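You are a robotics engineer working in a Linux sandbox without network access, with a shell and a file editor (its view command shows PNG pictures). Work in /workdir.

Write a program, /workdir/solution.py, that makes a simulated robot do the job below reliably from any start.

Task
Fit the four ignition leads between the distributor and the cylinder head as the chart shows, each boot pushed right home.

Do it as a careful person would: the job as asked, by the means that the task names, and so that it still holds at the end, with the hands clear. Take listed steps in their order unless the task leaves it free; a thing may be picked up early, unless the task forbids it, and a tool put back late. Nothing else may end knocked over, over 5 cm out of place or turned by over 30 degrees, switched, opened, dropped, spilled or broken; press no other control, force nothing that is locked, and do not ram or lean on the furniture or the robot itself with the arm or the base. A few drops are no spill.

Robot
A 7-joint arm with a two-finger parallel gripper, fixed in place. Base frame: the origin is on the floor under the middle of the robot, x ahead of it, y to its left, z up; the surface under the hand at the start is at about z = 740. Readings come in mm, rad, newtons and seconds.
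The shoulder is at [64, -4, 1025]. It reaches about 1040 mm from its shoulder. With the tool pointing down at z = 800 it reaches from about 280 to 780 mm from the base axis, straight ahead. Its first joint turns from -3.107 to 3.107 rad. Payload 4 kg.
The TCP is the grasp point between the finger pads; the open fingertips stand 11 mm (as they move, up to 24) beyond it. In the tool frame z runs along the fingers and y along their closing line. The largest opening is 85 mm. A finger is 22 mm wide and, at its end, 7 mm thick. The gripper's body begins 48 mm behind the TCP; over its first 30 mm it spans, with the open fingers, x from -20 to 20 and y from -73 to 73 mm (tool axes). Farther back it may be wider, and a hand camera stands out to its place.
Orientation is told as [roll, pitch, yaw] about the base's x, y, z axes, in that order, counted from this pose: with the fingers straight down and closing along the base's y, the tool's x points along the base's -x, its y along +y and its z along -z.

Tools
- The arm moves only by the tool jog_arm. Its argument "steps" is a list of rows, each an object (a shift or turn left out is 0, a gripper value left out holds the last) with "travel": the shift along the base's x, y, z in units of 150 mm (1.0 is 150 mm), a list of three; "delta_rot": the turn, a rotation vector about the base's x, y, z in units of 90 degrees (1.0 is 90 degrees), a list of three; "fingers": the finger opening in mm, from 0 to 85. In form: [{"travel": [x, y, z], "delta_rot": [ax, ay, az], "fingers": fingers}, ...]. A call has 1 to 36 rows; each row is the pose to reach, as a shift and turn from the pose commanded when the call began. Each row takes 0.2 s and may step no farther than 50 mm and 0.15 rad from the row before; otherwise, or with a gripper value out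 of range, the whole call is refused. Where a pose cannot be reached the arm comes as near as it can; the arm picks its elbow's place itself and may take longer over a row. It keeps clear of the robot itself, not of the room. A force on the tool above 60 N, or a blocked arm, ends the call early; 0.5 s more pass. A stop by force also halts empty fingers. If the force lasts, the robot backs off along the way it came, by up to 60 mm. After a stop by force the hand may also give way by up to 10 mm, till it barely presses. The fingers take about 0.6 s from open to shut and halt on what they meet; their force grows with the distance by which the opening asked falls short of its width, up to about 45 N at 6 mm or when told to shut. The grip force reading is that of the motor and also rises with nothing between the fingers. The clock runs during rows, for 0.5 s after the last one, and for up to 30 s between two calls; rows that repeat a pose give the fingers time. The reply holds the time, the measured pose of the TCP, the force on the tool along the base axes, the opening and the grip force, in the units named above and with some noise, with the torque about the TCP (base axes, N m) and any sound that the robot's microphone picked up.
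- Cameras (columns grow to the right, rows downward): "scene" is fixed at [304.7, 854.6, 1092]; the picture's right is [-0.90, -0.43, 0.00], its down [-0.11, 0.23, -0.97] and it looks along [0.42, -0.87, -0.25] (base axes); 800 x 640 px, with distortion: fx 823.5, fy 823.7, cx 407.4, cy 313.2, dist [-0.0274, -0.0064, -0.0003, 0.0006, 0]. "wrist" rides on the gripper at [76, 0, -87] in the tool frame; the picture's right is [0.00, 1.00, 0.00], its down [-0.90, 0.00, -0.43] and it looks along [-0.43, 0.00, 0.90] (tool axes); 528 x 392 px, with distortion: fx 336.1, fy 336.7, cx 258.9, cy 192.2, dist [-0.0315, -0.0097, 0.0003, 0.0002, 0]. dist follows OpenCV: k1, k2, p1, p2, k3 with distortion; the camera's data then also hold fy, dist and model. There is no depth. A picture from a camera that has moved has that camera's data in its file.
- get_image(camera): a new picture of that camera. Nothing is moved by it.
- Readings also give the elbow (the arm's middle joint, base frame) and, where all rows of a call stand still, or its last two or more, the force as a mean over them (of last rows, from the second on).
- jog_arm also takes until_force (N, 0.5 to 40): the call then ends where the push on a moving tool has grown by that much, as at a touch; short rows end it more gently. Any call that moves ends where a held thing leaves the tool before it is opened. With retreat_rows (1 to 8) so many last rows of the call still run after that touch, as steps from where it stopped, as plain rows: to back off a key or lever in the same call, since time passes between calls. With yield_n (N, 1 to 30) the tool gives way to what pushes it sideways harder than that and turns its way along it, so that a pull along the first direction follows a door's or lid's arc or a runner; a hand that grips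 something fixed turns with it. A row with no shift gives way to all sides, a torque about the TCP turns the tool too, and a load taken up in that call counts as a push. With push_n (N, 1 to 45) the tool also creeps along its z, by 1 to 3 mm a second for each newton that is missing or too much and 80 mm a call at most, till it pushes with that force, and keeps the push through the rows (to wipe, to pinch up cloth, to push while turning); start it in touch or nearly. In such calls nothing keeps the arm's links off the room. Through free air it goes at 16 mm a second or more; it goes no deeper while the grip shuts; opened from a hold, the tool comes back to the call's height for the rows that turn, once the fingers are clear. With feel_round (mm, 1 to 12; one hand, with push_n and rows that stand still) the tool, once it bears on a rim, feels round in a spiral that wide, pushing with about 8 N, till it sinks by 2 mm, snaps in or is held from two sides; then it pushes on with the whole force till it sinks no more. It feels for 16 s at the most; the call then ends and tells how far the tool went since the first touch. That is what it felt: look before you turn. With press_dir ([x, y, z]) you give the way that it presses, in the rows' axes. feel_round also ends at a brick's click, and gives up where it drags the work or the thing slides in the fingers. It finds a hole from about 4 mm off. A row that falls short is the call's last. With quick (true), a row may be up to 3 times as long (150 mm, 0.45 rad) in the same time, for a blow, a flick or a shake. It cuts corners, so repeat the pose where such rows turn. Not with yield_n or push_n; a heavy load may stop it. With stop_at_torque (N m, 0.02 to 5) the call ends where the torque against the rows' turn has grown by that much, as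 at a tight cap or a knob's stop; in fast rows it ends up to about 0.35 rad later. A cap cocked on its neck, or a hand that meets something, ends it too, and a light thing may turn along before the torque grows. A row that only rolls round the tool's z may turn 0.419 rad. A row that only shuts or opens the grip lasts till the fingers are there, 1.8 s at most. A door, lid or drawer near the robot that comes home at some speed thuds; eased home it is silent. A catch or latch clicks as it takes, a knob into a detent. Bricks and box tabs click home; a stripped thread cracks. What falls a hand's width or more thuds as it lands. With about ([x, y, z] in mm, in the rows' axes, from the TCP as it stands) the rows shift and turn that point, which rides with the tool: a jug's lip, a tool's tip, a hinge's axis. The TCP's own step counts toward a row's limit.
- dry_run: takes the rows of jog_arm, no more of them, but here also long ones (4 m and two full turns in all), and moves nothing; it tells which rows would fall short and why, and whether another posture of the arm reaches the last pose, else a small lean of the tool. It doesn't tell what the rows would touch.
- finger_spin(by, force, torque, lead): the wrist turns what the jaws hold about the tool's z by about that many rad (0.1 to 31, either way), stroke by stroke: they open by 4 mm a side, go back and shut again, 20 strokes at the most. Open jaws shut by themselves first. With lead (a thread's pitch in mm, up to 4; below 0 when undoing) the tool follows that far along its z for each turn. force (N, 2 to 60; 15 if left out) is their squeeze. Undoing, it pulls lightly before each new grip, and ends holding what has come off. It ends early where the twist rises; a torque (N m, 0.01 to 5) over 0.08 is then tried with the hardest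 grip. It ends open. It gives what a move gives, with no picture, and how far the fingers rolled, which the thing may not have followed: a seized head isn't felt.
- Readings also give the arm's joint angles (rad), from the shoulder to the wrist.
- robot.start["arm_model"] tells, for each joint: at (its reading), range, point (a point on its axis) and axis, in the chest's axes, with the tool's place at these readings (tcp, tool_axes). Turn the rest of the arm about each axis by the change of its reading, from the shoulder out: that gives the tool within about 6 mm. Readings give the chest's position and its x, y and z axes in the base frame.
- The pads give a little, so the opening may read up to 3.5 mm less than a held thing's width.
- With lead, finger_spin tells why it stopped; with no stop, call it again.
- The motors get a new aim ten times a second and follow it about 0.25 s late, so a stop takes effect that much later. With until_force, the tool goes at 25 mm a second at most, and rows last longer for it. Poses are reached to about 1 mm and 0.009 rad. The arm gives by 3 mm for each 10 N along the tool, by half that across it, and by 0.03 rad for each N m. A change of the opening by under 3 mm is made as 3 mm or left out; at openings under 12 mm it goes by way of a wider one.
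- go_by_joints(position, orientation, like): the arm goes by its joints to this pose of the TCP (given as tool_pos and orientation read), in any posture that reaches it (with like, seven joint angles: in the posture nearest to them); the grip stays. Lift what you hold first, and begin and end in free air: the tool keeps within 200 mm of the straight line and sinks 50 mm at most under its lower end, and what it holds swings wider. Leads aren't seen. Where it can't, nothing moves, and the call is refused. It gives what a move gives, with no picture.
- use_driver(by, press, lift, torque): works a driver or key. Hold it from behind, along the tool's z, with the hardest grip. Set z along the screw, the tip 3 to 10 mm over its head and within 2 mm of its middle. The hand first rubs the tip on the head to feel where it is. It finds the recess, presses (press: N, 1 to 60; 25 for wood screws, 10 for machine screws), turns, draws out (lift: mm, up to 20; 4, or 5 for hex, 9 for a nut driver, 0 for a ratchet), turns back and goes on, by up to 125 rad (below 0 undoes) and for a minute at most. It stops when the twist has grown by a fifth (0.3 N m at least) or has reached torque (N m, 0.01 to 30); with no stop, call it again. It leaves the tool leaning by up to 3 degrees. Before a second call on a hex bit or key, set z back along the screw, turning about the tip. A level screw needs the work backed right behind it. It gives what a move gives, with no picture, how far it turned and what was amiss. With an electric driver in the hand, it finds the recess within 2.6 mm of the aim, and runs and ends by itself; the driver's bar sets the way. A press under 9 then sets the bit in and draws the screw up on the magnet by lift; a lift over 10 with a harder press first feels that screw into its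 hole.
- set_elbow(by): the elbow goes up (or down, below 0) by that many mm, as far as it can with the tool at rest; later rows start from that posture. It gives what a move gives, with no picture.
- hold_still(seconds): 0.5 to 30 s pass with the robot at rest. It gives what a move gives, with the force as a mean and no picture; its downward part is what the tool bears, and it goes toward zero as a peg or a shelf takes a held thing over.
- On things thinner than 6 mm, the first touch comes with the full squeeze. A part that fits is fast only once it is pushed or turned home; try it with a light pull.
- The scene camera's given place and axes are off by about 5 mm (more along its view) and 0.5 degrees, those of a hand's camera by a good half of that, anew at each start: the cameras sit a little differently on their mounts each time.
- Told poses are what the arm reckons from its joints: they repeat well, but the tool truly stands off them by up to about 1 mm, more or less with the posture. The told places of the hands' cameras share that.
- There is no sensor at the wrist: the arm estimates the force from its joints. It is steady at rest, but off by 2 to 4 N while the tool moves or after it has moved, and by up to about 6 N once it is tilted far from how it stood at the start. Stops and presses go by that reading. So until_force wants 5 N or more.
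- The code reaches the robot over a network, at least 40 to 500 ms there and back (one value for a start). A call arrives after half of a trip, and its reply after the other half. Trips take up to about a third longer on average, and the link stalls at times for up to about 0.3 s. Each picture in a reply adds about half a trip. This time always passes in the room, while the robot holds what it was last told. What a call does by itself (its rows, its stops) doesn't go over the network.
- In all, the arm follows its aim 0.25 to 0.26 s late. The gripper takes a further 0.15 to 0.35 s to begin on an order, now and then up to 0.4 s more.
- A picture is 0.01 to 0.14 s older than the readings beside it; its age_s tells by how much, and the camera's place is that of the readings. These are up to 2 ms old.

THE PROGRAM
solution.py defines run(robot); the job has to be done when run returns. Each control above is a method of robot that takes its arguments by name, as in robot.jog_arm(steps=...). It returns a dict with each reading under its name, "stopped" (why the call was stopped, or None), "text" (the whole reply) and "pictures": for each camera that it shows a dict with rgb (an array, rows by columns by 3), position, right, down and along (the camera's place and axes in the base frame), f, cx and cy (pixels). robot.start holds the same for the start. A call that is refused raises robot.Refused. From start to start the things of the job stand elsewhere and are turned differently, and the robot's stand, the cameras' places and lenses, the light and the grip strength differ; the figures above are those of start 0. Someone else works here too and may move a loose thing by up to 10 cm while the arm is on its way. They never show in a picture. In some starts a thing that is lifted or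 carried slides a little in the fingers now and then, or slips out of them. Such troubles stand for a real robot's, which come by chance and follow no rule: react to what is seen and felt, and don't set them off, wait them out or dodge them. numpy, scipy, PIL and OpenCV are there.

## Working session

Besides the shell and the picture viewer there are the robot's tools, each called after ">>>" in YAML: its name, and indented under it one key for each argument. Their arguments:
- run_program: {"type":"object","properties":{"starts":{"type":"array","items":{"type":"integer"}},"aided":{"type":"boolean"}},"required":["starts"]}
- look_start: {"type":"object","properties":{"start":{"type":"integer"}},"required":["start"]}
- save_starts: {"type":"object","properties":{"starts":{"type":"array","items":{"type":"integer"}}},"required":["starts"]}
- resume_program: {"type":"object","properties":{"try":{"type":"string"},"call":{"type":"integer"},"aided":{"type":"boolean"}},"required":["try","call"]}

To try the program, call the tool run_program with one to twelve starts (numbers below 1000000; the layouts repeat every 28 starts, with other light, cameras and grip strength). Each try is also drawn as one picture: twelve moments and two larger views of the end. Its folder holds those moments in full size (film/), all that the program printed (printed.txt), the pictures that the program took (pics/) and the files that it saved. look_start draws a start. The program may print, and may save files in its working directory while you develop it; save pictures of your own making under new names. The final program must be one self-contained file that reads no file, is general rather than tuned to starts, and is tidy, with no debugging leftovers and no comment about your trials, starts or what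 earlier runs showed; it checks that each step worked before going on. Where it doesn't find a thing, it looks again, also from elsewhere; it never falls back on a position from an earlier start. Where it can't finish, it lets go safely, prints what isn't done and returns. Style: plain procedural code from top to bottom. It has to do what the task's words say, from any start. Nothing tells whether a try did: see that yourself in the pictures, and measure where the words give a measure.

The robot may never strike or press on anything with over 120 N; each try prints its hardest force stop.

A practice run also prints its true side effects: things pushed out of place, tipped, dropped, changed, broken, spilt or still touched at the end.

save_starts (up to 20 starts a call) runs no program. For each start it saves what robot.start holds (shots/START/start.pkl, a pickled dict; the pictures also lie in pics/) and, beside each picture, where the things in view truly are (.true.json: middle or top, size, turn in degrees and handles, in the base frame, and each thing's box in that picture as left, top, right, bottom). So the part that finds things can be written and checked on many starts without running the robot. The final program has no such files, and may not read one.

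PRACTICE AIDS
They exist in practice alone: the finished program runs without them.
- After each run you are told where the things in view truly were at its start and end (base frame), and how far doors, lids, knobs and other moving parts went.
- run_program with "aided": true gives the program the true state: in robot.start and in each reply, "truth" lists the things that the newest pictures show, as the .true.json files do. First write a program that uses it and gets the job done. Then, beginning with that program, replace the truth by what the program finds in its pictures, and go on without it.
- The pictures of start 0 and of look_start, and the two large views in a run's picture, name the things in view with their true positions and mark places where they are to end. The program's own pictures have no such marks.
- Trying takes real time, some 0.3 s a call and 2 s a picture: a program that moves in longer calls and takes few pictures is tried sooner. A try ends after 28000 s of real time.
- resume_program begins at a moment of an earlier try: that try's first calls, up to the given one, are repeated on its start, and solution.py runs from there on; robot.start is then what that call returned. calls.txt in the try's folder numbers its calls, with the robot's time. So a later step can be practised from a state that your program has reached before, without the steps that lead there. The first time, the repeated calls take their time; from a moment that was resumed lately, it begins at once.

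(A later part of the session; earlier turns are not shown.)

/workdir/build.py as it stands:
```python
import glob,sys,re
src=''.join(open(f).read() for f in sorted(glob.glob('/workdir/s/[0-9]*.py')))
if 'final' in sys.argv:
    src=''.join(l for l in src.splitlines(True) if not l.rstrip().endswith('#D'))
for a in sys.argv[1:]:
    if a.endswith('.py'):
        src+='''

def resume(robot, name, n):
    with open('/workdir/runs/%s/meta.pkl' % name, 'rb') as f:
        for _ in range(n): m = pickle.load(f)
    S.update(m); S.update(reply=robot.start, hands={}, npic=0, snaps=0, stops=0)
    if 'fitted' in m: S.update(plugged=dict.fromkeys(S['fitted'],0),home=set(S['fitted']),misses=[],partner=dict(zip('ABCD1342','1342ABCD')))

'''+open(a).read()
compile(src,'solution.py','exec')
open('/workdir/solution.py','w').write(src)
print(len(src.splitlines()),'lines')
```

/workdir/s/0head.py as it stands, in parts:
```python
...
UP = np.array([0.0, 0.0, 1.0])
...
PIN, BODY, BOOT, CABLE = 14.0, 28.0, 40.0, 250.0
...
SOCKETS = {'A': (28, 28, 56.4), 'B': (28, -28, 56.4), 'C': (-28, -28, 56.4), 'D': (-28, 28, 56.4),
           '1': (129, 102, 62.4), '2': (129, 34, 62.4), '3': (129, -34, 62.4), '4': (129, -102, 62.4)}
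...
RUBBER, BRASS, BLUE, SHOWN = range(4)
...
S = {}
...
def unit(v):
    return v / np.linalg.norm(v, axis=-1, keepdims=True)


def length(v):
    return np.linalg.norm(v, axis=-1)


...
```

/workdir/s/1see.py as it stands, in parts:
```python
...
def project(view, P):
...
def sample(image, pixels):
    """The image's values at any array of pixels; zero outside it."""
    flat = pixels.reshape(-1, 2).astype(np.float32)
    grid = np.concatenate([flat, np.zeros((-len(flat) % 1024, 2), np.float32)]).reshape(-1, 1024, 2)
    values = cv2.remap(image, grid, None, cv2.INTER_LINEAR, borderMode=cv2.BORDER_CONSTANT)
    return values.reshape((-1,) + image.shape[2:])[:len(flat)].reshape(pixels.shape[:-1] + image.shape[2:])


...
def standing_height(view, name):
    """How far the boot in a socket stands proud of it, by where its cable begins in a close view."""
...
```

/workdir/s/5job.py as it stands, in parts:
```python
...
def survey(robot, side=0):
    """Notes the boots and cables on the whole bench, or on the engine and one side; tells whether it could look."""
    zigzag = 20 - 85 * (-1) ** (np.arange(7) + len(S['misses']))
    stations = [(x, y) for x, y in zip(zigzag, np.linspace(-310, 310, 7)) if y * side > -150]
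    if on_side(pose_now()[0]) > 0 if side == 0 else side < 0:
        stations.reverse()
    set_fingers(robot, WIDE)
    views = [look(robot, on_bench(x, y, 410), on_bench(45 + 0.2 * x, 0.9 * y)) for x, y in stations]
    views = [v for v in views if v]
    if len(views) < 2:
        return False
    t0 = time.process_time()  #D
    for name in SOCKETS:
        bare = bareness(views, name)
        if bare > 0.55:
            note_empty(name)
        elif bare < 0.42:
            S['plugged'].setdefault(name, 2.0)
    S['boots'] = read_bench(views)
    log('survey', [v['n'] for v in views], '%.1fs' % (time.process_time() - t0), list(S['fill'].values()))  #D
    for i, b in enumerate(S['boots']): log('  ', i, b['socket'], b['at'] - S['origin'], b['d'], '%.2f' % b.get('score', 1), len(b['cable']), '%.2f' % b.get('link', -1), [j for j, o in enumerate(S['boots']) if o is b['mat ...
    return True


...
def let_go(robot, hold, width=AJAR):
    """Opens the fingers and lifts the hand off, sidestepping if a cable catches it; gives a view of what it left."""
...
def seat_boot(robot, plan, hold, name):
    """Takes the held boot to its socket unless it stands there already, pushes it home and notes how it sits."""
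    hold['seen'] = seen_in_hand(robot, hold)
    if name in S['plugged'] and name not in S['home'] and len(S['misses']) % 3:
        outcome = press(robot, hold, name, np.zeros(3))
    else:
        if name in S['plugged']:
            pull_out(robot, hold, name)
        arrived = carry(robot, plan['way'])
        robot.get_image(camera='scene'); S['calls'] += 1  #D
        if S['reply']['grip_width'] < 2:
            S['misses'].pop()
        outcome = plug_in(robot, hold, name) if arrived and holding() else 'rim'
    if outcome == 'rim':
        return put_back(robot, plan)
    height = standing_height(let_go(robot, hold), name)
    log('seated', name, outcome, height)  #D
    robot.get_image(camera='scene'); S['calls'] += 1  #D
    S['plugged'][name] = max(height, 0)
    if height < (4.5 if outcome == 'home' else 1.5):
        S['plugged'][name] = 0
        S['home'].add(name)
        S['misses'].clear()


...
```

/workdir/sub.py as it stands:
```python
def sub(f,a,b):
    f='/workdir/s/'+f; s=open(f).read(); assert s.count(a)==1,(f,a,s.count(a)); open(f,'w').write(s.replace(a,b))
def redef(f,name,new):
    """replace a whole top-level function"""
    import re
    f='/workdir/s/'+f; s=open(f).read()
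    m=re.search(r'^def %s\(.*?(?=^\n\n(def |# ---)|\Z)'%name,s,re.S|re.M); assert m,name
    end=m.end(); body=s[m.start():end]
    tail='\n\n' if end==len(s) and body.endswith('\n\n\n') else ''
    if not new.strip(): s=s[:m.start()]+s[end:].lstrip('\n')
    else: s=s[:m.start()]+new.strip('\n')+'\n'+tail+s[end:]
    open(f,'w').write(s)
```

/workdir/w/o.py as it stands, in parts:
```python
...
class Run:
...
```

```bash
cd /workdir && grep -l " pop" runs/*/log.txt; cat > w/t26.py <<'E'
exec(open('/workdir/w/o.py').read())
def log(*a): pass
def sh(views, name, lift=0):
    heights = np.arange(-3, 14, 0.25); score=0
    for view in views:
        s=S['sockets'][name]-lift*UP
        near = unit((view['position'] - s) * (1, 1, 0))
        seated = s + (BOOT - 0.5) * UP + 2.7 * near + np.outer(np.arange(-3, 4), np.cross(UP, near))
        m = sample(view['maps'], project(view, seated + heights[:, None, None] * UP))
        w = length(unit(view['position']-s)[:2])**2*m[...,SHOWN].min()
        score=score+w*np.cumsum(0.5 - m[..., BLUE].max(1))
    return heights[np.argmax(score)]
A=[];B=[]
for d in sorted(glob.glob('/workdir/runs/0[12]*_start*')):
    name=os.path.basename(d)
    if name[:3] not in sys.argv[1:]: continue
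    r=Run(name); n=len(r.meta)-1
    views=[r.view(k) for k in range(n-6,n+1)]
    A.append([sh(views,s) for s in SOCKETS]); B.append([sh(views,s,5) for s in SOCKETS]); print(name,np.array(A[-1]),np.array(B[-1]))
E
python3 w/t26.py 020 021
```

```text
runs/010_start18/log.txt
runs/016_start19/log.txt
runs/023_start160/log.txt
020_start42 [-2.5  -0.75 -1.25 -3.   -1.5  -1.75 -2.25 -1.5 ] [ 2.5   3.75  3.75 -3.    3.5   3.25  2.75  3.5 ]
020_start44 [-3.   -3.   -3.   -1.5  -0.5  -1.   -1.25 -1.25] [0.75 1.   1.5  3.5  4.5  4.   3.75 3.75]
020_start45 [ 0.25 -1.   -1.25 -3.   -1.    0.25 -0.25 -0.25] [ 5.25  4.    3.75 -3.    4.    5.25  5.25  4.75]
020_start49 [-3.   -2.75 -1.75  0.75 -3.   -0.75  0.5  -0.5 ] [1.25 2.25 3.25 5.75 1.   4.25 5.   4.5 ]
020_start52 [-2.   -0.5   0.25 -1.25 -0.75  0.75 -1.5   0.5 ] [3.   4.5  5.25 3.75 4.25 5.75 3.5  5.5 ]
020_start54 [-0.75 -3.   -0.5   0.75 -1.   -3.   -1.25 -0.25] [ 4.25 -3.    4.5   5.75  4.   -3.    3.75  4.75]
020_start57 [ 2.25 -1.5  -2.25 -3.   -0.5   0.25 -2.   -2.25] [7.25 3.5  2.75 4.25 4.5  5.25 3.25 2.75]
020_start60 [-3.   -3.   -2.75 -3.   -1.   -3.   -0.75 -1.75] [-3.    3.    2.25 -3.    4.    2.    3.75  3.25]
020_start63 [-3.   -3.   -3.   -1.   -1.   -1.5  -1.25 -0.5 ] [1.75 0.   1.75 4.   4.   3.5  3.75 4.5 ]
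020_start64 [-1.   -0.5  -1.5  -3.   -0.25  0.25  0.   -0.5 ] [ 4.    4.75  3.5  -1.75  4.75  5.25  5.    4.5 ]
020_start75 [-3.   -0.25 -3.   -0.75 -0.75 -0.5  -3.   -1.  ] [1.75 1.25 0.5  4.25 4.25 4.5  1.75 4.  ]
020_start78 [-0.75 -1.   -3.   -1.   -1.   -0.25  0.75 -1.5 ] [4.25 4.   1.   4.   4.   4.75 5.75 3.5 ]
021_start112 [-1.75 -1.25 -0.75  0.25 -1.   -1.25 -0.75 -1.  ] [3.5  3.75 4.25 5.25 4.   3.75 4.   4.  ]
021_start114 [-3.   -1.   -0.25 -1.5  -1.75 -0.25 -0.75 -1.25] [-3.    3.75  4.75  3.5   3.25  4.75  4.25  3.75]
021_start115 [-3.    0.   -3.   -1.   -1.5  -0.75 -0.25 -1.  ] [ 2.25  4.75 -1.    4.    3.5   4.25  5.    4.  ]
021_start117 [-3.   -2.   -0.5  -3.   -1.75 -1.    0.5  -1.  ] [-0.75  3.    3.25  0.    3.25  4.    5.5   4.  ]
021_start118 [-1.   -1.75 -1.25 -0.5   0.75 -0.75 -1.75 -1.  ] [4.   3.25 3.75 4.5  5.75 4.25 3.25 4.  ]
021_start121 [-2.25 -3.    0.75 -1.   -1.5   0.5  -0.5  -0.75] [ 2.75 -1.    5.75  5.75  3.5   5.5   2.    4.25]
021_start122 [-3.   -0.75 -0.5  -1.75 -2.5  -1.25 -0.75 -1.  ] [1.5  4.25 4.5  3.25 2.5  3.75 4.25 4.  ]
021_start123 [-2.75 -3.   -0.75 -1.   -2.    0.5  -0.75 -0.5 ] [2.25 0.25 4.25 4.   3.   5.5  4.25 4.5 ]
021_start124 [-1.25 -0.25 -3.   -3.   -2.    0.25 -0.25 -1.25] [ 3.75  4.75  1.25 -3.    3.    5.25  5.5   3.75]
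021_start127 [-3.   -3.   -3.   -1.75 -2.   -1.25 -2.    0.25] [-0.75  3.25  1.    3.25  3.    3.75  1.    5.25]
021_start135 [-3.   -2.25 -1.25 -0.75 -2.   -1.   -1.   -1.75] [-0.25  3.25  3.75  4.25  3.    4.    4.    3.25]
021_start139 [-0.5  -3.   -1.5   0.5  -1.25  0.   -2.5  -0.25] [ 4.5  -3.    3.5   5.5   3.75  5.    2.5   4.75]
```

```bash
cd /workdir && cat > w/e6.py <<'E'
exec(open('sub.py').read())
redef('1see.py','standing_height','''def standing_height(views, name):
    """How far the boot in a socket stands proud of it, by where its cable begins in the views."""
    socket, heights, evidence = S['sockets'][name], np.arange(-3, PIN, 0.25), 0
    for v in views:
        level = unit(v['position'] - socket) * (1, 1, 0)
        near = unit(level)
        seated = socket + (BOOT - 0.5) * UP + 2.7 * near + np.outer(np.arange(-3, 4), np.cross(UP, near))
        m = sample(v['maps'], project(v, seated + heights[:, None, None] * UP))
        evidence = evidence + level @ level * (m[..., SHOWN].min(1) / 2 - m[..., BLUE].max(1))
    return heights[np.argmax(np.cumsum(evidence))]
''')
sub('5job.py',"standing_height(let_go(robot, hold), name)","standing_height([let_go(robot, hold)], name)")
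sub('5job.py',"""            S['plugged'].setdefault(name, 2.0)
""","""            S['plugged'].setdefault(name, 2.0)
    log('   heights', {name: standing_height(views, name) for name in S['home'] if standing_height(views, name) > 2})  #D
    S['home'] = {name for name in S['home'] if standing_height(views, name) < 3.5}
""")
E
python3 w/e6.py; cat > w/t27.py <<'E'
exec(open('/workdir/w/o.py').read())
import re
def log(*a): pass
out=[];one=[]
for d in sorted(glob.glob('/workdir/runs/0[12]*_start*')):
    name=os.path.basename(d)
    if name[:3] not in sys.argv[1:]: continue
    r=Run(name); L=open(d+'/log.txt').read().split('\n'); k=0
    for l in L:
        m=re.search(r' hand (\d+)',l)
        if m: n=int(m[1])+1
        m=re.search(r'seated (\w) (\w+)',l)
        if m: one.append(standing_height([r.view(n)],m[1]))
        m=re.search(r'survey (\[.*?\])',l)
        if m and k<12:
            k+=1
            views=[r.view(n) for n in eval(m[1])]
            for s in S['home']:
                h=standing_height(views,s); out.append(h)
                if h>1.5: print(name,m[1],s,h,S['partner'][s] in S['home'])
print(len(out),np.percentile(out,[5,50,95,99,100]),np.percentile(one,[0,5,50,95,99,100]))
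E
(python3 w/t27.py 020 022 > w/o1.txt &  python3 w/t27.py 021 017 > w/o2.txt; wait); cat w/o1.txt w/o2.txt
```

```text
020_start45 [41, 42, 43, 44, 45, 46, 47] A 2.0 False
020_start45 [59, 60, 61, 62, 63, 64, 65] A 2.25 False
020_start45 [95, 96, 97, 98, 99, 100, 101] A 2.25 False
020_start45 [104, 105, 106, 107, 108, 109, 110] A 2.25 False
020_start52 [21, 22, 23, 24, 25] A 2.0 False
020_start52 [93, 94, 95, 96, 97] C 1.75 False
020_start54 [31, 32, 33, 34, 35, 36, 37] A 1.75 True
020_start57 [32, 33, 34, 35, 36, 37, 38] A 2.75 True
020_start57 [104, 105, 106, 107, 108, 109, 110] D 1.75 True
768 [-3.   -1.5   0.25  1.75  2.75] [-2.   -0.75  0.    0.75  1.34  3.  ]
017_start38 [56, 57, 58, 59, 60, 61, 62] D 2.0 True
017_start38 [80, 81, 82, 83, 84, 85, 86] D 2.25 True
017_start38 [104, 105, 106, 107, 108, 109, 110] D 2.5 True
017_start42 [77, 78, 79, 80, 81] 1 2.25 True
017_start42 [101, 102, 103, 104, 105] 1 2.25 True
017_start45 [57, 58, 59, 60, 61, 62, 63] A 13.75 True
017_start52 [22, 23, 24, 25, 26] A 2.75 False
017_start53 [24, 25, 26, 27, 28] A 2.25 False
021_start139 [20, 21, 22, 23, 24] A 1.75 False
874 [-3.   -1.25  0.5   1.38 13.75] [-3.   -1.    0.    0.75  1.15  2.75]
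```

```bash
cd /workdir && python3 build.py final && python3 w/lint.py && python3 build.py && rm -rf s_bak3 && cp -r s s_bak3; df -h /workdir | tail -1
```

```text
1558 lines
unused top {'run'}
['arm', 'boots', 'hands', 'home', 'misses', 'mount', 'origin', 'partner', 'plugged', 'reply', 'snaps', 'sockets', 'stops', 'yaw']
1617 lines
/dev/vda        252G  7.5G   74G  10% /
```

>>> run_program:
  starts: [169,172,175,176,181,182,184,185,186,187,188,189]
  aided: true

```text
start 169: the program ran to its end; ended at 1060 s after 603 calls; force stops 0; side effects: none; picture: runs/024_start169/film.png
truly, at the start (base frame, mm): ignition lead middle [643.0, 136.0, 749.0]; ignition lead boot middle [507.0, 155.0, 748.0], turned 71.0 degrees; ignition lead boot middle [759.0, 70.0, 748.0], turned 70.0 degrees; ignition lead middle [640.0, 313.0, 744.0]; ignition lead boot middle [508.0, 337.0, 747.0], turned 69.0 degrees; ignition lead boot middle [755.0, 243.0, 747.0], turned 69.0 degrees; ignition lead middle [618.0, -241.0, 744.0]; ignition lead boot middle [488.0, -205.0, 747.0], turned 85.0 degrees; ignition lead boot middle [751.0, -227.0, 747.0], turned 85.0 degrees; ignition lead middle [638.0, -366.0, 744.0]; ignition lead boot middle [507.0, -396.0, 747.0], turned 114.0 degrees; ignition lead boot middle [749.0, -290.0, 747.0], turned 114.0 degrees
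truly, at the end (base frame, mm): ignition lead middle [586.0, -117.0, 871.0]; ignition lead boot middle [674.0, -142.0, 815.0], turned 79.0 degrees; ignition lead boot middle [517.0, -68.0, 809.0], turned -124.0 degrees; ignition lead middle [644.0, 12.0, 875.0]; ignition lead boot middle [674.0, 62.0, 815.0], turned -114.0 degrees; ignition lead boot middle [573.0, -12.0, 809.0], turned -38.0 degrees; ignition lead middle [590.0, -29.0, 864.0]; ignition lead boot middle [517.0, -12.0, 809.0], turned -36.0 degrees; ignition lead boot middle [674.0, -6.0, 815.0], turned -103.0 degrees; ignition lead middle [633.0, -52.0, 845.0]; ignition lead boot middle [573.0, -68.0, 809.0], turned 53.0 degrees; ignition lead boot middle [674.0, -74.0, 815.0], turned -125.0 degrees
Lead A-1 is fitted.
Lead B-3 is fitted.
Lead C-4 is fitted.
Lead D-2 is fitted.

start 172: the program ran to its end; ended at 1116 s after 610 calls; force stops 0; side effects: none; picture: runs/024_start172/film.png
truly, at the start (base frame, mm): ignition lead middle [677.0, 111.0, 750.0]; ignition lead boot middle [545.0, 77.0, 748.0], turned 95.0 degrees; ignition lead boot middle [809.0, 103.0, 748.0], turned 96.0 degrees; ignition lead middle [628.0, 270.0, 744.0]; ignition lead boot middle [505.0, 217.0, 747.0], turned 103.0 degrees; ignition lead boot middle [762.0, 276.0, 747.0], turned 103.0 degrees; ignition lead middle [640.0, -245.0, 744.0]; ignition lead boot middle [508.0, -219.0, 747.0], turned 89.0 degrees; ignition lead boot middle [772.0, -222.0, 747.0], turned 89.0 degrees; ignition lead middle [704.0, -381.0, 744.0]; ignition lead boot middle [570.0, -365.0, 747.0], turned 93.0 degrees; ignition lead boot middle [834.0, -349.0, 747.0], turned 93.0 degrees
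truly, at the end (base frame, mm): ignition lead middle [639.0, -108.0, 868.0]; ignition lead boot middle [724.0, -142.0, 815.0], turned 56.0 degrees; ignition lead boot middle [567.0, -68.0, 809.0], turned -126.0 degrees; ignition lead middle [696.0, 14.0, 864.0]; ignition lead boot middle [724.0, 62.0, 815.0], turned -122.0 degrees; ignition lead boot middle [623.0, -12.0, 809.0], turned -53.0 degrees; ignition lead middle [685.0, -66.0, 843.0]; ignition lead boot middle [623.0, -68.0, 809.0], turned 52.0 degrees; ignition lead boot middle [724.0, -74.0, 815.0], turned -119.0 degrees; ignition lead middle [651.0, 8.0, 870.0]; ignition lead boot middle [724.0, -7.0, 815.0], turned 163.0 degrees; ignition lead boot middle [567.0, -12.0, 809.0], turned 98.0 degrees
Lead A-1 is fitted.
Lead B-3 is fitted.
Lead C-4 is fitted.
Lead D-2 is fitted.

start 175: the program ran to its end; ended at 1073 s after 600 calls; force stops 0; side effects: none; picture: runs/024_start175/film.png
truly, at the start (base frame, mm): ignition lead middle [639.0, 318.0, 744.0]; ignition lead boot middle [520.0, 258.0, 747.0], turned 107.0 degrees; ignition lead boot middle [773.0, 333.0, 747.0], turned 107.0 degrees; ignition lead middle [627.0, 412.0, 744.0]; ignition lead boot middle [494.0, 396.0, 747.0], turned 86.0 degrees; ignition lead boot middle [757.0, 379.0, 747.0], turned 86.0 degrees; ignition lead middle [656.0, -108.0, 744.0]; ignition lead boot middle [524.0, -80.0, 747.0], turned 89.0 degrees; ignition lead boot middle [788.0, -86.0, 747.0], turned 89.0 degrees; ignition lead middle [713.0, -213.0, 744.0]; ignition lead boot middle [578.0, -204.0, 747.0], turned 97.0 degrees; ignition lead boot middle [840.0, -172.0, 747.0], turned 97.0 degrees
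truly, at the end (base frame, mm): ignition lead middle [696.0, 164.0, 864.0]; ignition lead boot middle [724.0, 212.0, 815.0], turned -129.0 degrees; ignition lead boot middle [623.0, 138.0, 809.0], turned -53.0 degrees; ignition lead middle [637.0, 31.0, 865.0]; ignition lead boot middle [724.0, 8.0, 815.0], turned 73.0 degrees; ignition lead boot middle [567.0, 82.0, 809.0], turned -173.0 degrees; ignition lead middle [682.0, 94.0, 843.0]; ignition lead boot middle [623.0, 82.0, 809.0], turned 68.0 degrees; ignition lead boot middle [724.0, 76.0, 815.0], turned -86.0 degrees; ignition lead middle [652.0, 158.0, 870.0]; ignition lead boot middle [724.0, 144.0, 815.0], turned 159.0 degrees; ignition lead boot middle [567.0, 138.0, 809.0], turned 99.0 degrees
Lead A-1 is fitted.
Lead B-3 is fitted.
Lead C-4 is fitted.
Lead D-2 is fitted.

start 176: the program ran to its end; ended at 1163 s after 608 calls; force stops 0; side effects: none; picture: runs/024_start176/film.png
truly, at the start (base frame, mm): ignition lead middle [657.0, 260.0, 744.0]; ignition lead boot middle [525.0, 235.0, 747.0], turned 91.0 degrees; ignition lead boot middle [789.0, 238.0, 747.0], turned 91.0 degrees; ignition lead middle [680.0, 329.0, 744.0]; ignition lead boot middle [551.0, 295.0, 747.0], turned 94.0 degrees; ignition lead boot middle [814.0, 315.0, 747.0], turned 94.0 degrees; ignition lead middle [672.0, -173.0, 744.0]; ignition lead boot middle [543.0, -137.0, 747.0], turned 85.0 degrees; ignition lead boot middle [806.0, -159.0, 747.0], turned 85.0 degrees; ignition lead middle [707.0, -292.0, 744.0]; ignition lead boot middle [573.0, -297.0, 747.0], turned 103.0 degrees; ignition lead boot middle [830.0, -238.0, 747.0], turned 103.0 degrees
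truly, at the end (base frame, mm): ignition lead middle [697.0, 64.0, 867.0]; ignition lead boot middle [724.0, 112.0, 815.0], turned -122.0 degrees; ignition lead boot middle [623.0, 38.0, 809.0], turned -53.0 degrees; ignition lead middle [641.0, -64.0, 864.0]; ignition lead boot middle [724.0, -92.0, 815.0], turned 56.0 degrees; ignition lead boot middle [567.0, -18.0, 809.0], turned -142.0 degrees; ignition lead middle [639.0, 20.0, 864.0]; ignition lead boot middle [567.0, 38.0, 809.0], turned -37.0 degrees; ignition lead boot middle [724.0, 44.0, 815.0], turned -105.0 degrees; ignition lead middle [684.0, -10.0, 843.0]; ignition lead boot middle [623.0, -18.0, 809.0], turned 53.0 degrees; ignition lead boot middle [724.0, -24.0, 815.0], turned -117.0 degrees
Lead A-1 is fitted.
Lead B-3 is fitted.
Lead C-4 is fitted.
Lead D-2 is fitted.

start 181: the program ran to its end; ended at 1030 s after 618 calls; force stops 0; side effects: none; picture: runs/024_start181/film.png
truly, at the start (base frame, mm): ignition lead middle [624.0, 127.0, 749.0]; ignition lead boot middle [492.0, 92.0, 748.0], turned 97.0 degrees; ignition lead boot middle [759.0, 129.0, 748.0], turned 99.0 degrees; ignition lead middle [672.0, 306.0, 744.0]; ignition lead boot middle [552.0, 247.0, 747.0], turned 106.0 degrees; ignition lead boot middle [806.0, 319.0, 747.0], turned 106.0 degrees; ignition lead middle [657.0, -170.0, 753.0]; ignition lead boot middle [518.0, -178.0, 747.0], turned 104.0 degrees; ignition lead boot middle [774.0, -113.0, 747.0], turned 104.0 degrees; ignition lead middle [642.0, -326.0, 744.0]; ignition lead boot middle [508.0, -307.0, 747.0], turned 92.0 degrees; ignition lead boot middle [772.0, -296.0, 747.0], turned 92.0 degrees
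truly, at the end (base frame, mm): ignition lead middle [587.0, -118.0, 872.0]; ignition lead boot middle [674.0, -142.0, 815.0], turned 121.0 degrees; ignition lead boot middle [517.0, -68.0, 809.0], turned -113.0 degrees; ignition lead middle [646.0, 15.0, 865.0]; ignition lead boot middle [674.0, 62.0, 815.0], turned -114.0 degrees; ignition lead boot middle [573.0, -12.0, 809.0], turned -39.0 degrees; ignition lead middle [613.0, -99.0, 861.0]; ignition lead boot middle [573.0, -68.0, 809.0], turned 51.0 degrees; ignition lead boot middle [674.0, -74.0, 815.0], turned -124.0 degrees; ignition lead middle [603.0, 6.0, 869.0]; ignition lead boot middle [674.0, -6.0, 815.0], turned 166.0 degrees; ignition lead boot middle [517.0, -12.0, 809.0], turned 83.0 degrees
Lead A-1 is fitted.
Lead B-3 is fitted.
Lead C-4 is fitted.
Lead D-2 is fitted.

start 182: the program ran to its end; ended at 1137 s after 591 calls; force stops 0; side effects: none; picture: runs/024_start182/film.png
truly, at the start (base frame, mm): ignition lead middle [528.0, 181.0, 744.0]; ignition lead boot middle [405.0, 129.0, 747.0], turned 102.0 degrees; ignition lead boot middle [663.0, 186.0, 747.0], turned 102.0 degrees; ignition lead middle [535.0, 265.0, 744.0]; ignition lead boot middle [403.0, 240.0, 747.0], turned 90.0 degrees; ignition lead boot middle [667.0, 241.0, 747.0], turned 90.0 degrees; ignition lead middle [577.0, -231.0, 744.0]; ignition lead boot middle [457.0, -171.0, 747.0], turned 74.0 degrees; ignition lead boot middle [711.0, -243.0, 747.0], turned 74.0 degrees; ignition lead middle [566.0, -315.0, 744.0]; ignition lead boot middle [434.0, -293.0, 747.0], turned 91.0 degrees; ignition lead boot middle [698.0, -287.0, 747.0], turned 91.0 degrees
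truly, at the end (base frame, mm): ignition lead middle [551.0, 43.0, 872.0]; ignition lead boot middle [523.0, -12.0, 809.0], turned 82.0 degrees; ignition lead boot middle [624.0, 62.0, 815.0], turned 133.0 degrees; ignition lead middle [538.0, -117.0, 867.0]; ignition lead boot middle [624.0, -142.0, 815.0], turned 81.0 degrees; ignition lead boot middle [467.0, -68.0, 809.0], turned -127.0 degrees; ignition lead middle [540.0, -30.0, 866.0]; ignition lead boot middle [467.0, -12.0, 809.0], turned -37.0 degrees; ignition lead boot middle [624.0, -6.0, 815.0], turned -87.0 degrees; ignition lead middle [585.0, -65.0, 843.0]; ignition lead boot middle [523.0, -68.0, 809.0], turned 53.0 degrees; ignition lead boot middle [624.0, -74.0, 815.0], turned -116.0 degrees
Lead A-1 is fitted.
Lead B-3 is fitted.
Lead C-4 is fitted.
Lead D-2 is fitted.

start 184: the program ran to its end; ended at 1277 s after 605 calls; force stops 0; side effects: none; picture: runs/024_start184/film.png
truly, at the start (base frame, mm): ignition lead middle [644.0, 344.0, 744.0]; ignition lead boot middle [516.0, 304.0, 747.0], turned 97.0 degrees; ignition lead boot middle [778.0, 337.0, 747.0], turned 97.0 degrees; ignition lead middle [701.0, 450.0, 744.0]; ignition lead boot middle [567.0, 460.0, 747.0], turned 76.0 degrees; ignition lead boot middle [823.0, 394.0, 747.0], turned 76.0 degrees; ignition lead middle [629.0, -115.0, 744.0]; ignition lead boot middle [495.0, -99.0, 747.0], turned 94.0 degrees; ignition lead boot middle [758.0, -80.0, 747.0], turned 94.0 degrees; ignition lead middle [657.0, -191.0, 744.0]; ignition lead boot middle [527.0, -154.0, 747.0], turned 85.0 degrees; ignition lead boot middle [790.0, -179.0, 747.0], turned 85.0 degrees
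truly, at the end (base frame, mm): ignition lead middle [696.0, 164.0, 865.0]; ignition lead boot middle [724.0, 212.0, 815.0], turned -126.0 degrees; ignition lead boot middle [623.0, 138.0, 809.0], turned -38.0 degrees; ignition lead middle [637.0, 31.0, 866.0]; ignition lead boot middle [724.0, 8.0, 815.0], turned 69.0 degrees; ignition lead boot middle [567.0, 82.0, 809.0], turned -173.0 degrees; ignition lead middle [681.0, 99.0, 845.0]; ignition lead boot middle [623.0, 82.0, 809.0], turned 68.0 degrees; ignition lead boot middle [724.0, 76.0, 815.0], turned -88.0 degrees; ignition lead middle [641.0, 122.0, 863.0]; ignition lead boot middle [567.0, 138.0, 809.0], turned -22.0 degrees; ignition lead boot middle [724.0, 144.0, 815.0], turned -116.0 degrees
Lead A-1 is fitted.
Lead B-3 is fitted.
Lead C-4 is fitted.
Lead D-2 is fitted.

start 185: the program ran to its end; ended at 1248 s after 599 calls; force stops 0; side effects: none; picture: runs/024_start185/film.png
truly, at the start (base frame, mm): ignition lead middle [622.0, 209.0, 751.0]; ignition lead boot middle [485.0, 193.0, 748.0], turned 86.0 degrees; ignition lead boot middle [756.0, 189.0, 750.0], turned 62.0 degrees; ignition lead middle [639.0, 340.0, 744.0]; ignition lead boot middle [516.0, 286.0, 747.0], turned 103.0 degrees; ignition lead boot middle [773.0, 348.0, 747.0], turned 103.0 degrees; ignition lead middle [629.0, -142.0, 750.0]; ignition lead boot middle [498.0, -104.0, 748.0], turned 84.0 degrees; ignition lead boot middle [760.0, -136.0, 748.0], turned 79.0 degrees; ignition lead middle [641.0, -204.0, 744.0]; ignition lead boot middle [515.0, -156.0, 747.0], turned 80.0 degrees; ignition lead boot middle [775.0, -203.0, 747.0], turned 80.0 degrees
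truly, at the end (base frame, mm): ignition lead middle [637.0, 64.0, 885.0]; ignition lead boot middle [674.0, 112.0, 815.0], turned -68.0 degrees; ignition lead boot middle [573.0, 38.0, 809.0], turned -69.0 degrees; ignition lead middle [587.0, -69.0, 865.0]; ignition lead boot middle [674.0, -92.0, 815.0], turned 70.0 degrees; ignition lead boot middle [517.0, -18.0, 809.0], turned 173.0 degrees; ignition lead middle [628.0, 5.0, 876.0]; ignition lead boot middle [573.0, -18.0, 809.0], turned 74.0 degrees; ignition lead boot middle [674.0, -24.0, 815.0], turned -153.0 degrees; ignition lead middle [602.0, 46.0, 870.0]; ignition lead boot middle [674.0, 44.0, 815.0], turned 179.0 degrees; ignition lead boot middle [517.0, 38.0, 809.0], turned 98.0 degrees
Lead A-1 is fitted.
Lead B-3 is fitted.
Lead C-4 is fitted.
Lead D-2 is fitted.

start 186: the program ran to its end; ended at 1346 s after 641 calls; force stops 0; side effects: none; picture: runs/024_start186/film.png
truly, at the start (base frame, mm): ignition lead middle [609.0, 50.0, 753.0]; ignition lead boot middle [471.0, 74.0, 747.0], turned 72.0 degrees; ignition lead boot middle [713.0, -22.0, 747.0], turned 62.0 degrees; ignition lead middle [533.0, 220.0, 744.0]; ignition lead boot middle [410.0, 167.0, 747.0], turned 103.0 degrees; ignition lead boot middle [667.0, 227.0, 747.0], turned 103.0 degrees; ignition lead middle [585.0, -320.0, 744.0]; ignition lead boot middle [451.0, -311.0, 747.0], turned 97.0 degrees; ignition lead boot middle [713.0, -281.0, 747.0], turned 97.0 degrees; ignition lead middle [577.0, -398.0, 744.0]; ignition lead boot middle [444.0, -422.0, 747.0], turned 111.0 degrees; ignition lead boot middle [691.0, -329.0, 747.0], turned 111.0 degrees
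truly, at the end (base frame, mm): ignition lead middle [547.0, -162.0, 873.0]; ignition lead boot middle [624.0, -192.0, 815.0], turned 29.0 degrees; ignition lead boot middle [467.0, -118.0, 809.0], turned -124.0 degrees; ignition lead middle [597.0, -37.0, 864.0]; ignition lead boot middle [624.0, 12.0, 815.0], turned -122.0 degrees; ignition lead boot middle [523.0, -62.0, 809.0], turned -68.0 degrees; ignition lead middle [582.0, -104.0, 846.0]; ignition lead boot middle [523.0, -118.0, 809.0], turned 53.0 degrees; ignition lead boot middle [624.0, -124.0, 815.0], turned -115.0 degrees; ignition lead middle [550.0, -41.0, 870.0]; ignition lead boot middle [624.0, -56.0, 815.0], turned 155.0 degrees; ignition lead boot middle [467.0, -62.0, 809.0], turned 99.0 degrees
Lead A-1 is fitted.
Lead B-3 is fitted.
Lead C-4 is fitted.
Lead D-2 is fitted.

start 187: the program ran to its end; ended at 1137 s after 640 calls; force stops 0; side effects: none; picture: runs/024_start187/film.png
truly, at the start (base frame, mm): ignition lead middle [650.0, 260.0, 750.0]; ignition lead boot middle [513.0, 276.0, 748.0], turned 73.0 degrees; ignition lead boot middle [766.0, 199.0, 748.0], turned 72.0 degrees; ignition lead middle [607.0, 424.0, 744.0]; ignition lead boot middle [484.0, 372.0, 747.0], turned 103.0 degrees; ignition lead boot middle [741.0, 430.0, 747.0], turned 103.0 degrees; ignition lead middle [638.0, -74.0, 744.0]; ignition lead boot middle [518.0, -13.0, 747.0], turned 74.0 degrees; ignition lead boot middle [772.0, -87.0, 747.0], turned 74.0 degrees; ignition lead middle [582.0, -143.0, 744.0]; ignition lead boot middle [454.0, -101.0, 747.0], turned 82.0 degrees; ignition lead boot middle [716.0, -137.0, 747.0], turned 82.0 degrees
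truly, at the end (base frame, mm): ignition lead middle [585.0, 32.0, 865.0]; ignition lead boot middle [674.0, 8.0, 815.0], turned 60.0 degrees; ignition lead boot middle [517.0, 82.0, 809.0], turned -169.0 degrees; ignition lead middle [646.0, 164.0, 866.0]; ignition lead boot middle [674.0, 212.0, 815.0], turned -117.0 degrees; ignition lead boot middle [573.0, 138.0, 809.0], turned -38.0 degrees; ignition lead middle [592.0, 122.0, 861.0]; ignition lead boot middle [517.0, 138.0, 809.0], turned -7.0 degrees; ignition lead boot middle [674.0, 143.0, 815.0], turned -119.0 degrees; ignition lead middle [640.0, 102.0, 873.0]; ignition lead boot middle [573.0, 82.0, 809.0], turned 68.0 degrees; ignition lead boot middle [674.0, 76.0, 815.0], turned -117.0 degrees
Lead A-1 is fitted.
Lead B-3 is fitted.
Lead C-4 is fitted.
Lead D-2 is fitted.

start 188: the program ran to its end; ended at 1376 s after 801 calls; force stops 0; side effects: none; picture: runs/024_start188/film.png
truly, at the start (base frame, mm): ignition lead middle [683.0, 235.0, 755.0]; ignition lead boot middle [539.0, 221.0, 747.0], turned 89.0 degrees; ignition lead boot middle [807.0, 215.0, 748.0], turned 76.0 degrees; ignition lead middle [648.0, 402.0, 744.0]; ignition lead boot middle [519.0, 366.0, 747.0], turned 95.0 degrees; ignition lead boot middle [782.0, 391.0, 747.0], turned 95.0 degrees; ignition lead middle [658.0, -68.0, 744.0]; ignition lead boot middle [534.0, -17.0, 747.0], turned 78.0 degrees; ignition lead boot middle [792.0, -71.0, 747.0], turned 78.0 degrees; ignition lead middle [731.0, -234.0, 744.0]; ignition lead boot middle [596.0, -240.0, 747.0], turned 103.0 degrees; ignition lead boot middle [853.0, -179.0, 747.0], turned 103.0 degrees
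truly, at the end (base frame, mm): ignition lead middle [630.0, 36.0, 860.0]; ignition lead boot middle [724.0, 8.0, 815.0], turned 96.0 degrees; ignition lead boot middle [567.0, 82.0, 809.0], turned 128.0 degrees; ignition lead middle [694.0, 162.0, 875.0]; ignition lead boot middle [724.0, 212.0, 815.0], turned -126.0 degrees; ignition lead boot middle [623.0, 138.0, 809.0], turned -39.0 degrees; ignition lead middle [641.0, 123.0, 863.0]; ignition lead boot middle [567.0, 138.0, 809.0], turned -7.0 degrees; ignition lead boot middle [724.0, 144.0, 815.0], turned -113.0 degrees; ignition lead middle [690.0, 103.0, 870.0]; ignition lead boot middle [623.0, 82.0, 809.0], turned 68.0 degrees; ignition lead boot middle [724.0, 76.0, 815.0], turned -109.0 degrees
Lead A-1 is fitted.
Lead B-3 is fitted.
Lead C-4 is fitted.
Lead D-2 is fitted.

start 189: the program ran to its end; ended at 1023 s after 605 calls; force stops 0; side effects: none; picture: runs/024_start189/film.png
truly, at the start (base frame, mm): ignition lead middle [646.0, 293.0, 744.0]; ignition lead boot middle [518.0, 251.0, 747.0], turned 98.0 degrees; ignition lead boot middle [780.0, 288.0, 747.0], turned 98.0 degrees; ignition lead middle [625.0, 387.0, 744.0]; ignition lead boot middle [513.0, 314.0, 747.0], turned 113.0 degrees; ignition lead boot middle [756.0, 416.0, 747.0], turned 113.0 degrees; ignition lead middle [681.0, -150.0, 744.0]; ignition lead boot middle [555.0, -103.0, 747.0], turned 80.0 degrees; ignition lead boot middle [815.0, -149.0, 747.0], turned 80.0 degrees; ignition lead middle [646.0, -284.0, 744.0]; ignition lead boot middle [531.0, -214.0, 747.0], turned 70.0 degrees; ignition lead boot middle [778.0, -306.0, 747.0], turned 70.0 degrees
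truly, at the end (base frame, mm): ignition lead middle [697.0, 114.0, 863.0]; ignition lead boot middle [724.0, 162.0, 815.0], turned -106.0 degrees; ignition lead boot middle [623.0, 88.0, 809.0], turned -39.0 degrees; ignition lead middle [639.0, -17.0, 863.0]; ignition lead boot middle [724.0, -42.0, 815.0], turned 54.0 degrees; ignition lead boot middle [567.0, 32.0, 809.0], turned -172.0 degrees; ignition lead middle [649.0, 110.0, 869.0]; ignition lead boot middle [724.0, 94.0, 815.0], turned 159.0 degrees; ignition lead boot middle [567.0, 88.0, 809.0], turned 99.0 degrees; ignition lead middle [683.0, 43.0, 843.0]; ignition lead boot middle [623.0, 32.0, 809.0], turned 52.0 degrees; ignition lead boot middle [724.0, 26.0, 815.0], turned -117.0 degrees
Lead A-1 is fitted.
Lead B-3 is fitted.
Lead C-4 is fitted.
Lead D-2 is fitted.
```

```bash
cd /workdir && python3 w/sm.py 024 | cut -c1-420; grep -h "heights {'" runs/024_*/log.txt | cut -c1-100; awk '$1>=500' runs/024_start188/log.txt | grep "plan\|None \[" | cut -c1-200 | head -24
```

```text
024_start169 1054.0 s 4 fitted | A@42 k35/6=1 22N | 1@109 k35/11=0 28N | D@183 k75f/6=1 28N | 2@246 k45/6=3 20N | B@316 k75f/6=3 25N | 3@390 k25/11=1 24N | C@460 k75f/6=8 23N | 4@531 k25/11=1 26N short5@574
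024_start172 1110.5 s 4 fitted | A@42 k45/6=1 32N | 1@115 k35/11=1 23N | D@186 k45/6=1 28N | 2@253 k35/6=5 24N | B@326 k75f/6=2 23N | 3@395 k35/11=2 22N | C@465 k75f/6=7 22N | 4@537 k35/11=1 25N
024_start175 1067.2 s 4 fitted | A@42 k45/6=1 25N | 1@112 k35/11=1 19N | D@183 k35/6=1 28N | 2@249 k45/6=4 20N | B@320 k75f/6=3 23N | 3@386 k35/11=2 21N | C@457 k35/6=3 23N | 4@526 k35/11=1 27N
024_start176 1156.1 s 4 fitted | A@39 k35/6=1 24N | 1@114 k35/11=1 19N | D@183 k75f/6=1 22N | 2@247 k45/6=4 24N | B@320 k75f/6=3 22N h-1.2 | 3@393 k35/11=2 22N | C@466 k35/6=4 21N | 4@535 k35/11=1 23N
024_start181 1024.8 s 4 fitted | A@45 k35/6=1 20N | 1@110 k35/11=0 26N | D@182 k45/6=1 RIM 39N | 2@265 k45/6=3 23N | B@337 k75f/6=2 18N h1.2 | 3@406 k25/11=1 21N | C@476 k75f/6=5 22N short6@522 | 4@545 k35/6=2 20N
024_start182 1130.8 s 4 fitted refused@27 | A@49 k45/6=1 20N | 1@117 k35/11=0 23N | D@187 k65/6=2 20N | 2@250 k35/11=1 24N | B@320 k55/6=3 24N | 3@384 k35/11=1 23N | C@453 k35/6=4 19N | 4@520 k25/11=0 21N
024_start184 1270.1 s 4 fitted | A@39 k35/6=1 26N | 1@110 k35/11=1 21N | D@181 k75f/6=1 26N | 2@245 k45/6=3 19N short5@288 | B@316 k55/6=4 26N | 3@388 k35/11=2 26N | C@460 k35/6=3 30N | 4@531 k35/11=1 27N
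024_start185 1241.5 s 4 fitted | A@42 k55/11=1 21N | 1@111 k25/11=0 31N | D@185 k55/6=1 26N | 2@251 k35/11=1 25N | B@322 k55/6=2 28N | 3@390 k35/11=1 20N | C@459 k35/6=4 25N | 4@526 k35/11=1 28N
024_start186 1340.3 s 4 fitted | A@42 k75f/6=2 19N | 1@110 k35/11=0 24N | D@180 k35/6=1 RIM 21N | 2@254 k45/6=4 19N | B@323 k55/6=2 28N | 3@393 k35/11=1 25N | C@463 NOPLAN SHIFT | C@502 k35/6=4 24N | 4@571 k25/11=1 20N
024_start187 1130.8 s 4 fitted | A@42 k35/6=1 24N | 1@110 k25/11=1 28N | D@183 k65/6=1 22N | 2@248 k45/6=3 26N | B@319 k55/6=4 24N | 3@386 k35/11=1 29N | C@459 NOPLAN SHIFT | C@498 k35/6=4 27N | 4@569 k25/11=0 20N
024_start188 1370.0 s 4 fitted | A@39 k35/6=1 25N short4@85 | 1@107 k35/11=1 24N | D@186 k75f/6=1 slid1.6 28N | 2@256 k45/6=3 23N | B@328 k75f/6=4 28N | 3@400 k35/11=2 24N | C@472 NOPLAN SHIFT | C@511 k35/6=4 30N | 4@585 NOPLAN | 4@607 NOPLAN | 4@629 NOPLAN | C@651 k55/6=4 <pop@676> 28N | 4@728 k35/11=1 22N
024_start189 1017.1 s 4 fitted | A@39 k35/6=1 29N | 1@109 k35/11=1 24N short4@152 | D@180 k45/6=1 24N | 2@245 k45/6=3 25N | B@318 k75f/6=3 24N | 3@390 k35/11=2 20N | C@462 k35/6=4 27N | 4@532 k35/11=1 23N
186  330.1    heights {'A': np.float64(2.25)}
511  876.0    6 None [-64.24 241.18   6.5 ] [-1.    0.04 -0.04] 0.92 49 0.32 [7] ERR [-0.04  1.   -1.04] tilt 88/90 yaw 87/-93.0
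511  876.0    7 None [213.51 188.87   6.5 ] [ 0.91 -0.41 -0.06] 0.90 49 0.32 [6] ERR [-0.08  0.64 -0.67] tilt 86/89 yaw 66/64.0
511  876.0 plan C 223 29 ('kind (35, False, 5.8) w 28 grip 0.45 static 2.67 carry 0.00 strain 0.97 about -141 swing [550.  -1. 740.] lean 195', array([808.73, 299.27, 746.5 ]), array([ 0.88,  1.14,  0
519  901.2 plan C 178 33 ('kind (35, False, 5.8) w 28 grip 0.45 static 2.67 carry 0.00 strain 1.09 about -140 swing [550.  -1. 740.] lean 195', array([808.64, 298.84, 747.54]), array([ 0.88,  1.15,  0
585 1035.8    7 None [ 76.92 105.32  12.46] [ 0.58  0.45 -0.68] 0.19 50 -1.00 [6] ERR [ 5.54  3.91 -2.74] tilt 47/34 yaw 127/-70.0
585 1035.8 plan 4 0 0 None
607 1067.2    7 None [ 69.11 101.59  12.49] [ 0.38  0.41 -0.83] 0.41 50 -1.00 [6] ERR [ 0.35  0.62 -0.76] tilt 34/34 yaw 137/-70.0
607 1067.2 plan 4 0 0 None
629 1098.0    7 None [ 69.63 102.61  12.32] [ 0.39  0.44 -0.81] 0.46 51 -1.00 [6] ERR [ 0.79  1.32 -1.14] tilt 36/34 yaw 138/-70.0
629 1098.0 plan 4 0 0 None
651 1130.3    7 None [ 69.31 101.97  12.42] [ 0.39  0.42 -0.82] 0.46 50 0.30 [6] ERR [ 0.46  0.89 -0.93] tilt 35/34 yaw 137/-70.0
651 1130.3 plan C 3594 41 ('kind (55, False, 5.8) w 28 grip 0.70 static 3.00 carry 0.00 strain 0.72 about -140 swing [574.  30. 740.] lean 150', array([567.22,  82.4 , 796.5 ]), array([-0.63,  1.27, -
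661 1155.8 plan C 4268 41 ('kind (55, False, 5.8) w 28 grip 0.70 static 2.98 carry 0.00 strain 0.67 about -126 swing [571.  28. 740.] lean 150', array([567.71,  82.24, 795.72]), array([-0.79,  1.18, -
728 1264.2    7 None [ -45.5  -237.59   10.25] [-0.12 -0.81 -0.58] 0.87 51 0.30 [6] ERR [ 0.21  0.3  -0.22] tilt 55/56 yaw 172/91.0
728 1264.2 plan 4 1086 12 ('kind (35, False, 11.0) w 28 grip 0.00 static 0.41 carry 0.06 strain 0.33 about 8 swing 70.0 lean 270', array([ 549.72, -127.19,  750.25]), array([ 0.58,  0.93,  1.12,  1.61
734 1276.9 plan 4 1063 12 ('kind (35, False, 11.0) w 28 grip 0.00 static 0.41 carry 0.06 strain 0.33 about 8 swing 70.0 lean 270', array([ 549.64, -127.52,  750.21]), array([ 0.59,  0.94,  1.12,  1.62
```

```bash
cd /workdir && python3 build.py final && python3 w/lint.py; wc -l solution.py; cat build.py; grep -n "truth\|open(\|#D\|imwrite\|pickle" solution.py
```

```text
1558 lines
unused top {'run'}
['arm', 'boots', 'hands', 'home', 'misses', 'mount', 'origin', 'partner', 'plugged', 'reply', 'snaps', 'sockets', 'stops', 'yaw']
1558 solution.py
import glob,sys,re
src=''.join(open(f).read() for f in sorted(glob.glob('/workdir/s/[0-9]*.py')))
if 'final' in sys.argv:
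    src=''.join(l for l in src.splitlines(True) if not l.rstrip().endswith('#D'))
for a in sys.argv[1:]:
    if a.endswith('.py'):
        src+='''

def resume(robot, name, n):
    with open('/workdir/runs/%s/meta.pkl' % name, 'rb') as f:
        for _ in range(n): m = pickle.load(f)
    S.update(m); S.update(reply=robot.start, hands={}, npic=0, snaps=0, stops=0)
    if 'fitted' in m: S.update(plugged=dict.fromkeys(S['fitted'],0),home=set(S['fitted']),misses=[],partner=dict(zip('ABCD1342','1342ABCD')))

'''+open(a).read()
compile(src,'solution.py','exec')
open('/workdir/solution.py','w').write(src)
print(len(src.splitlines()),'lines')
```

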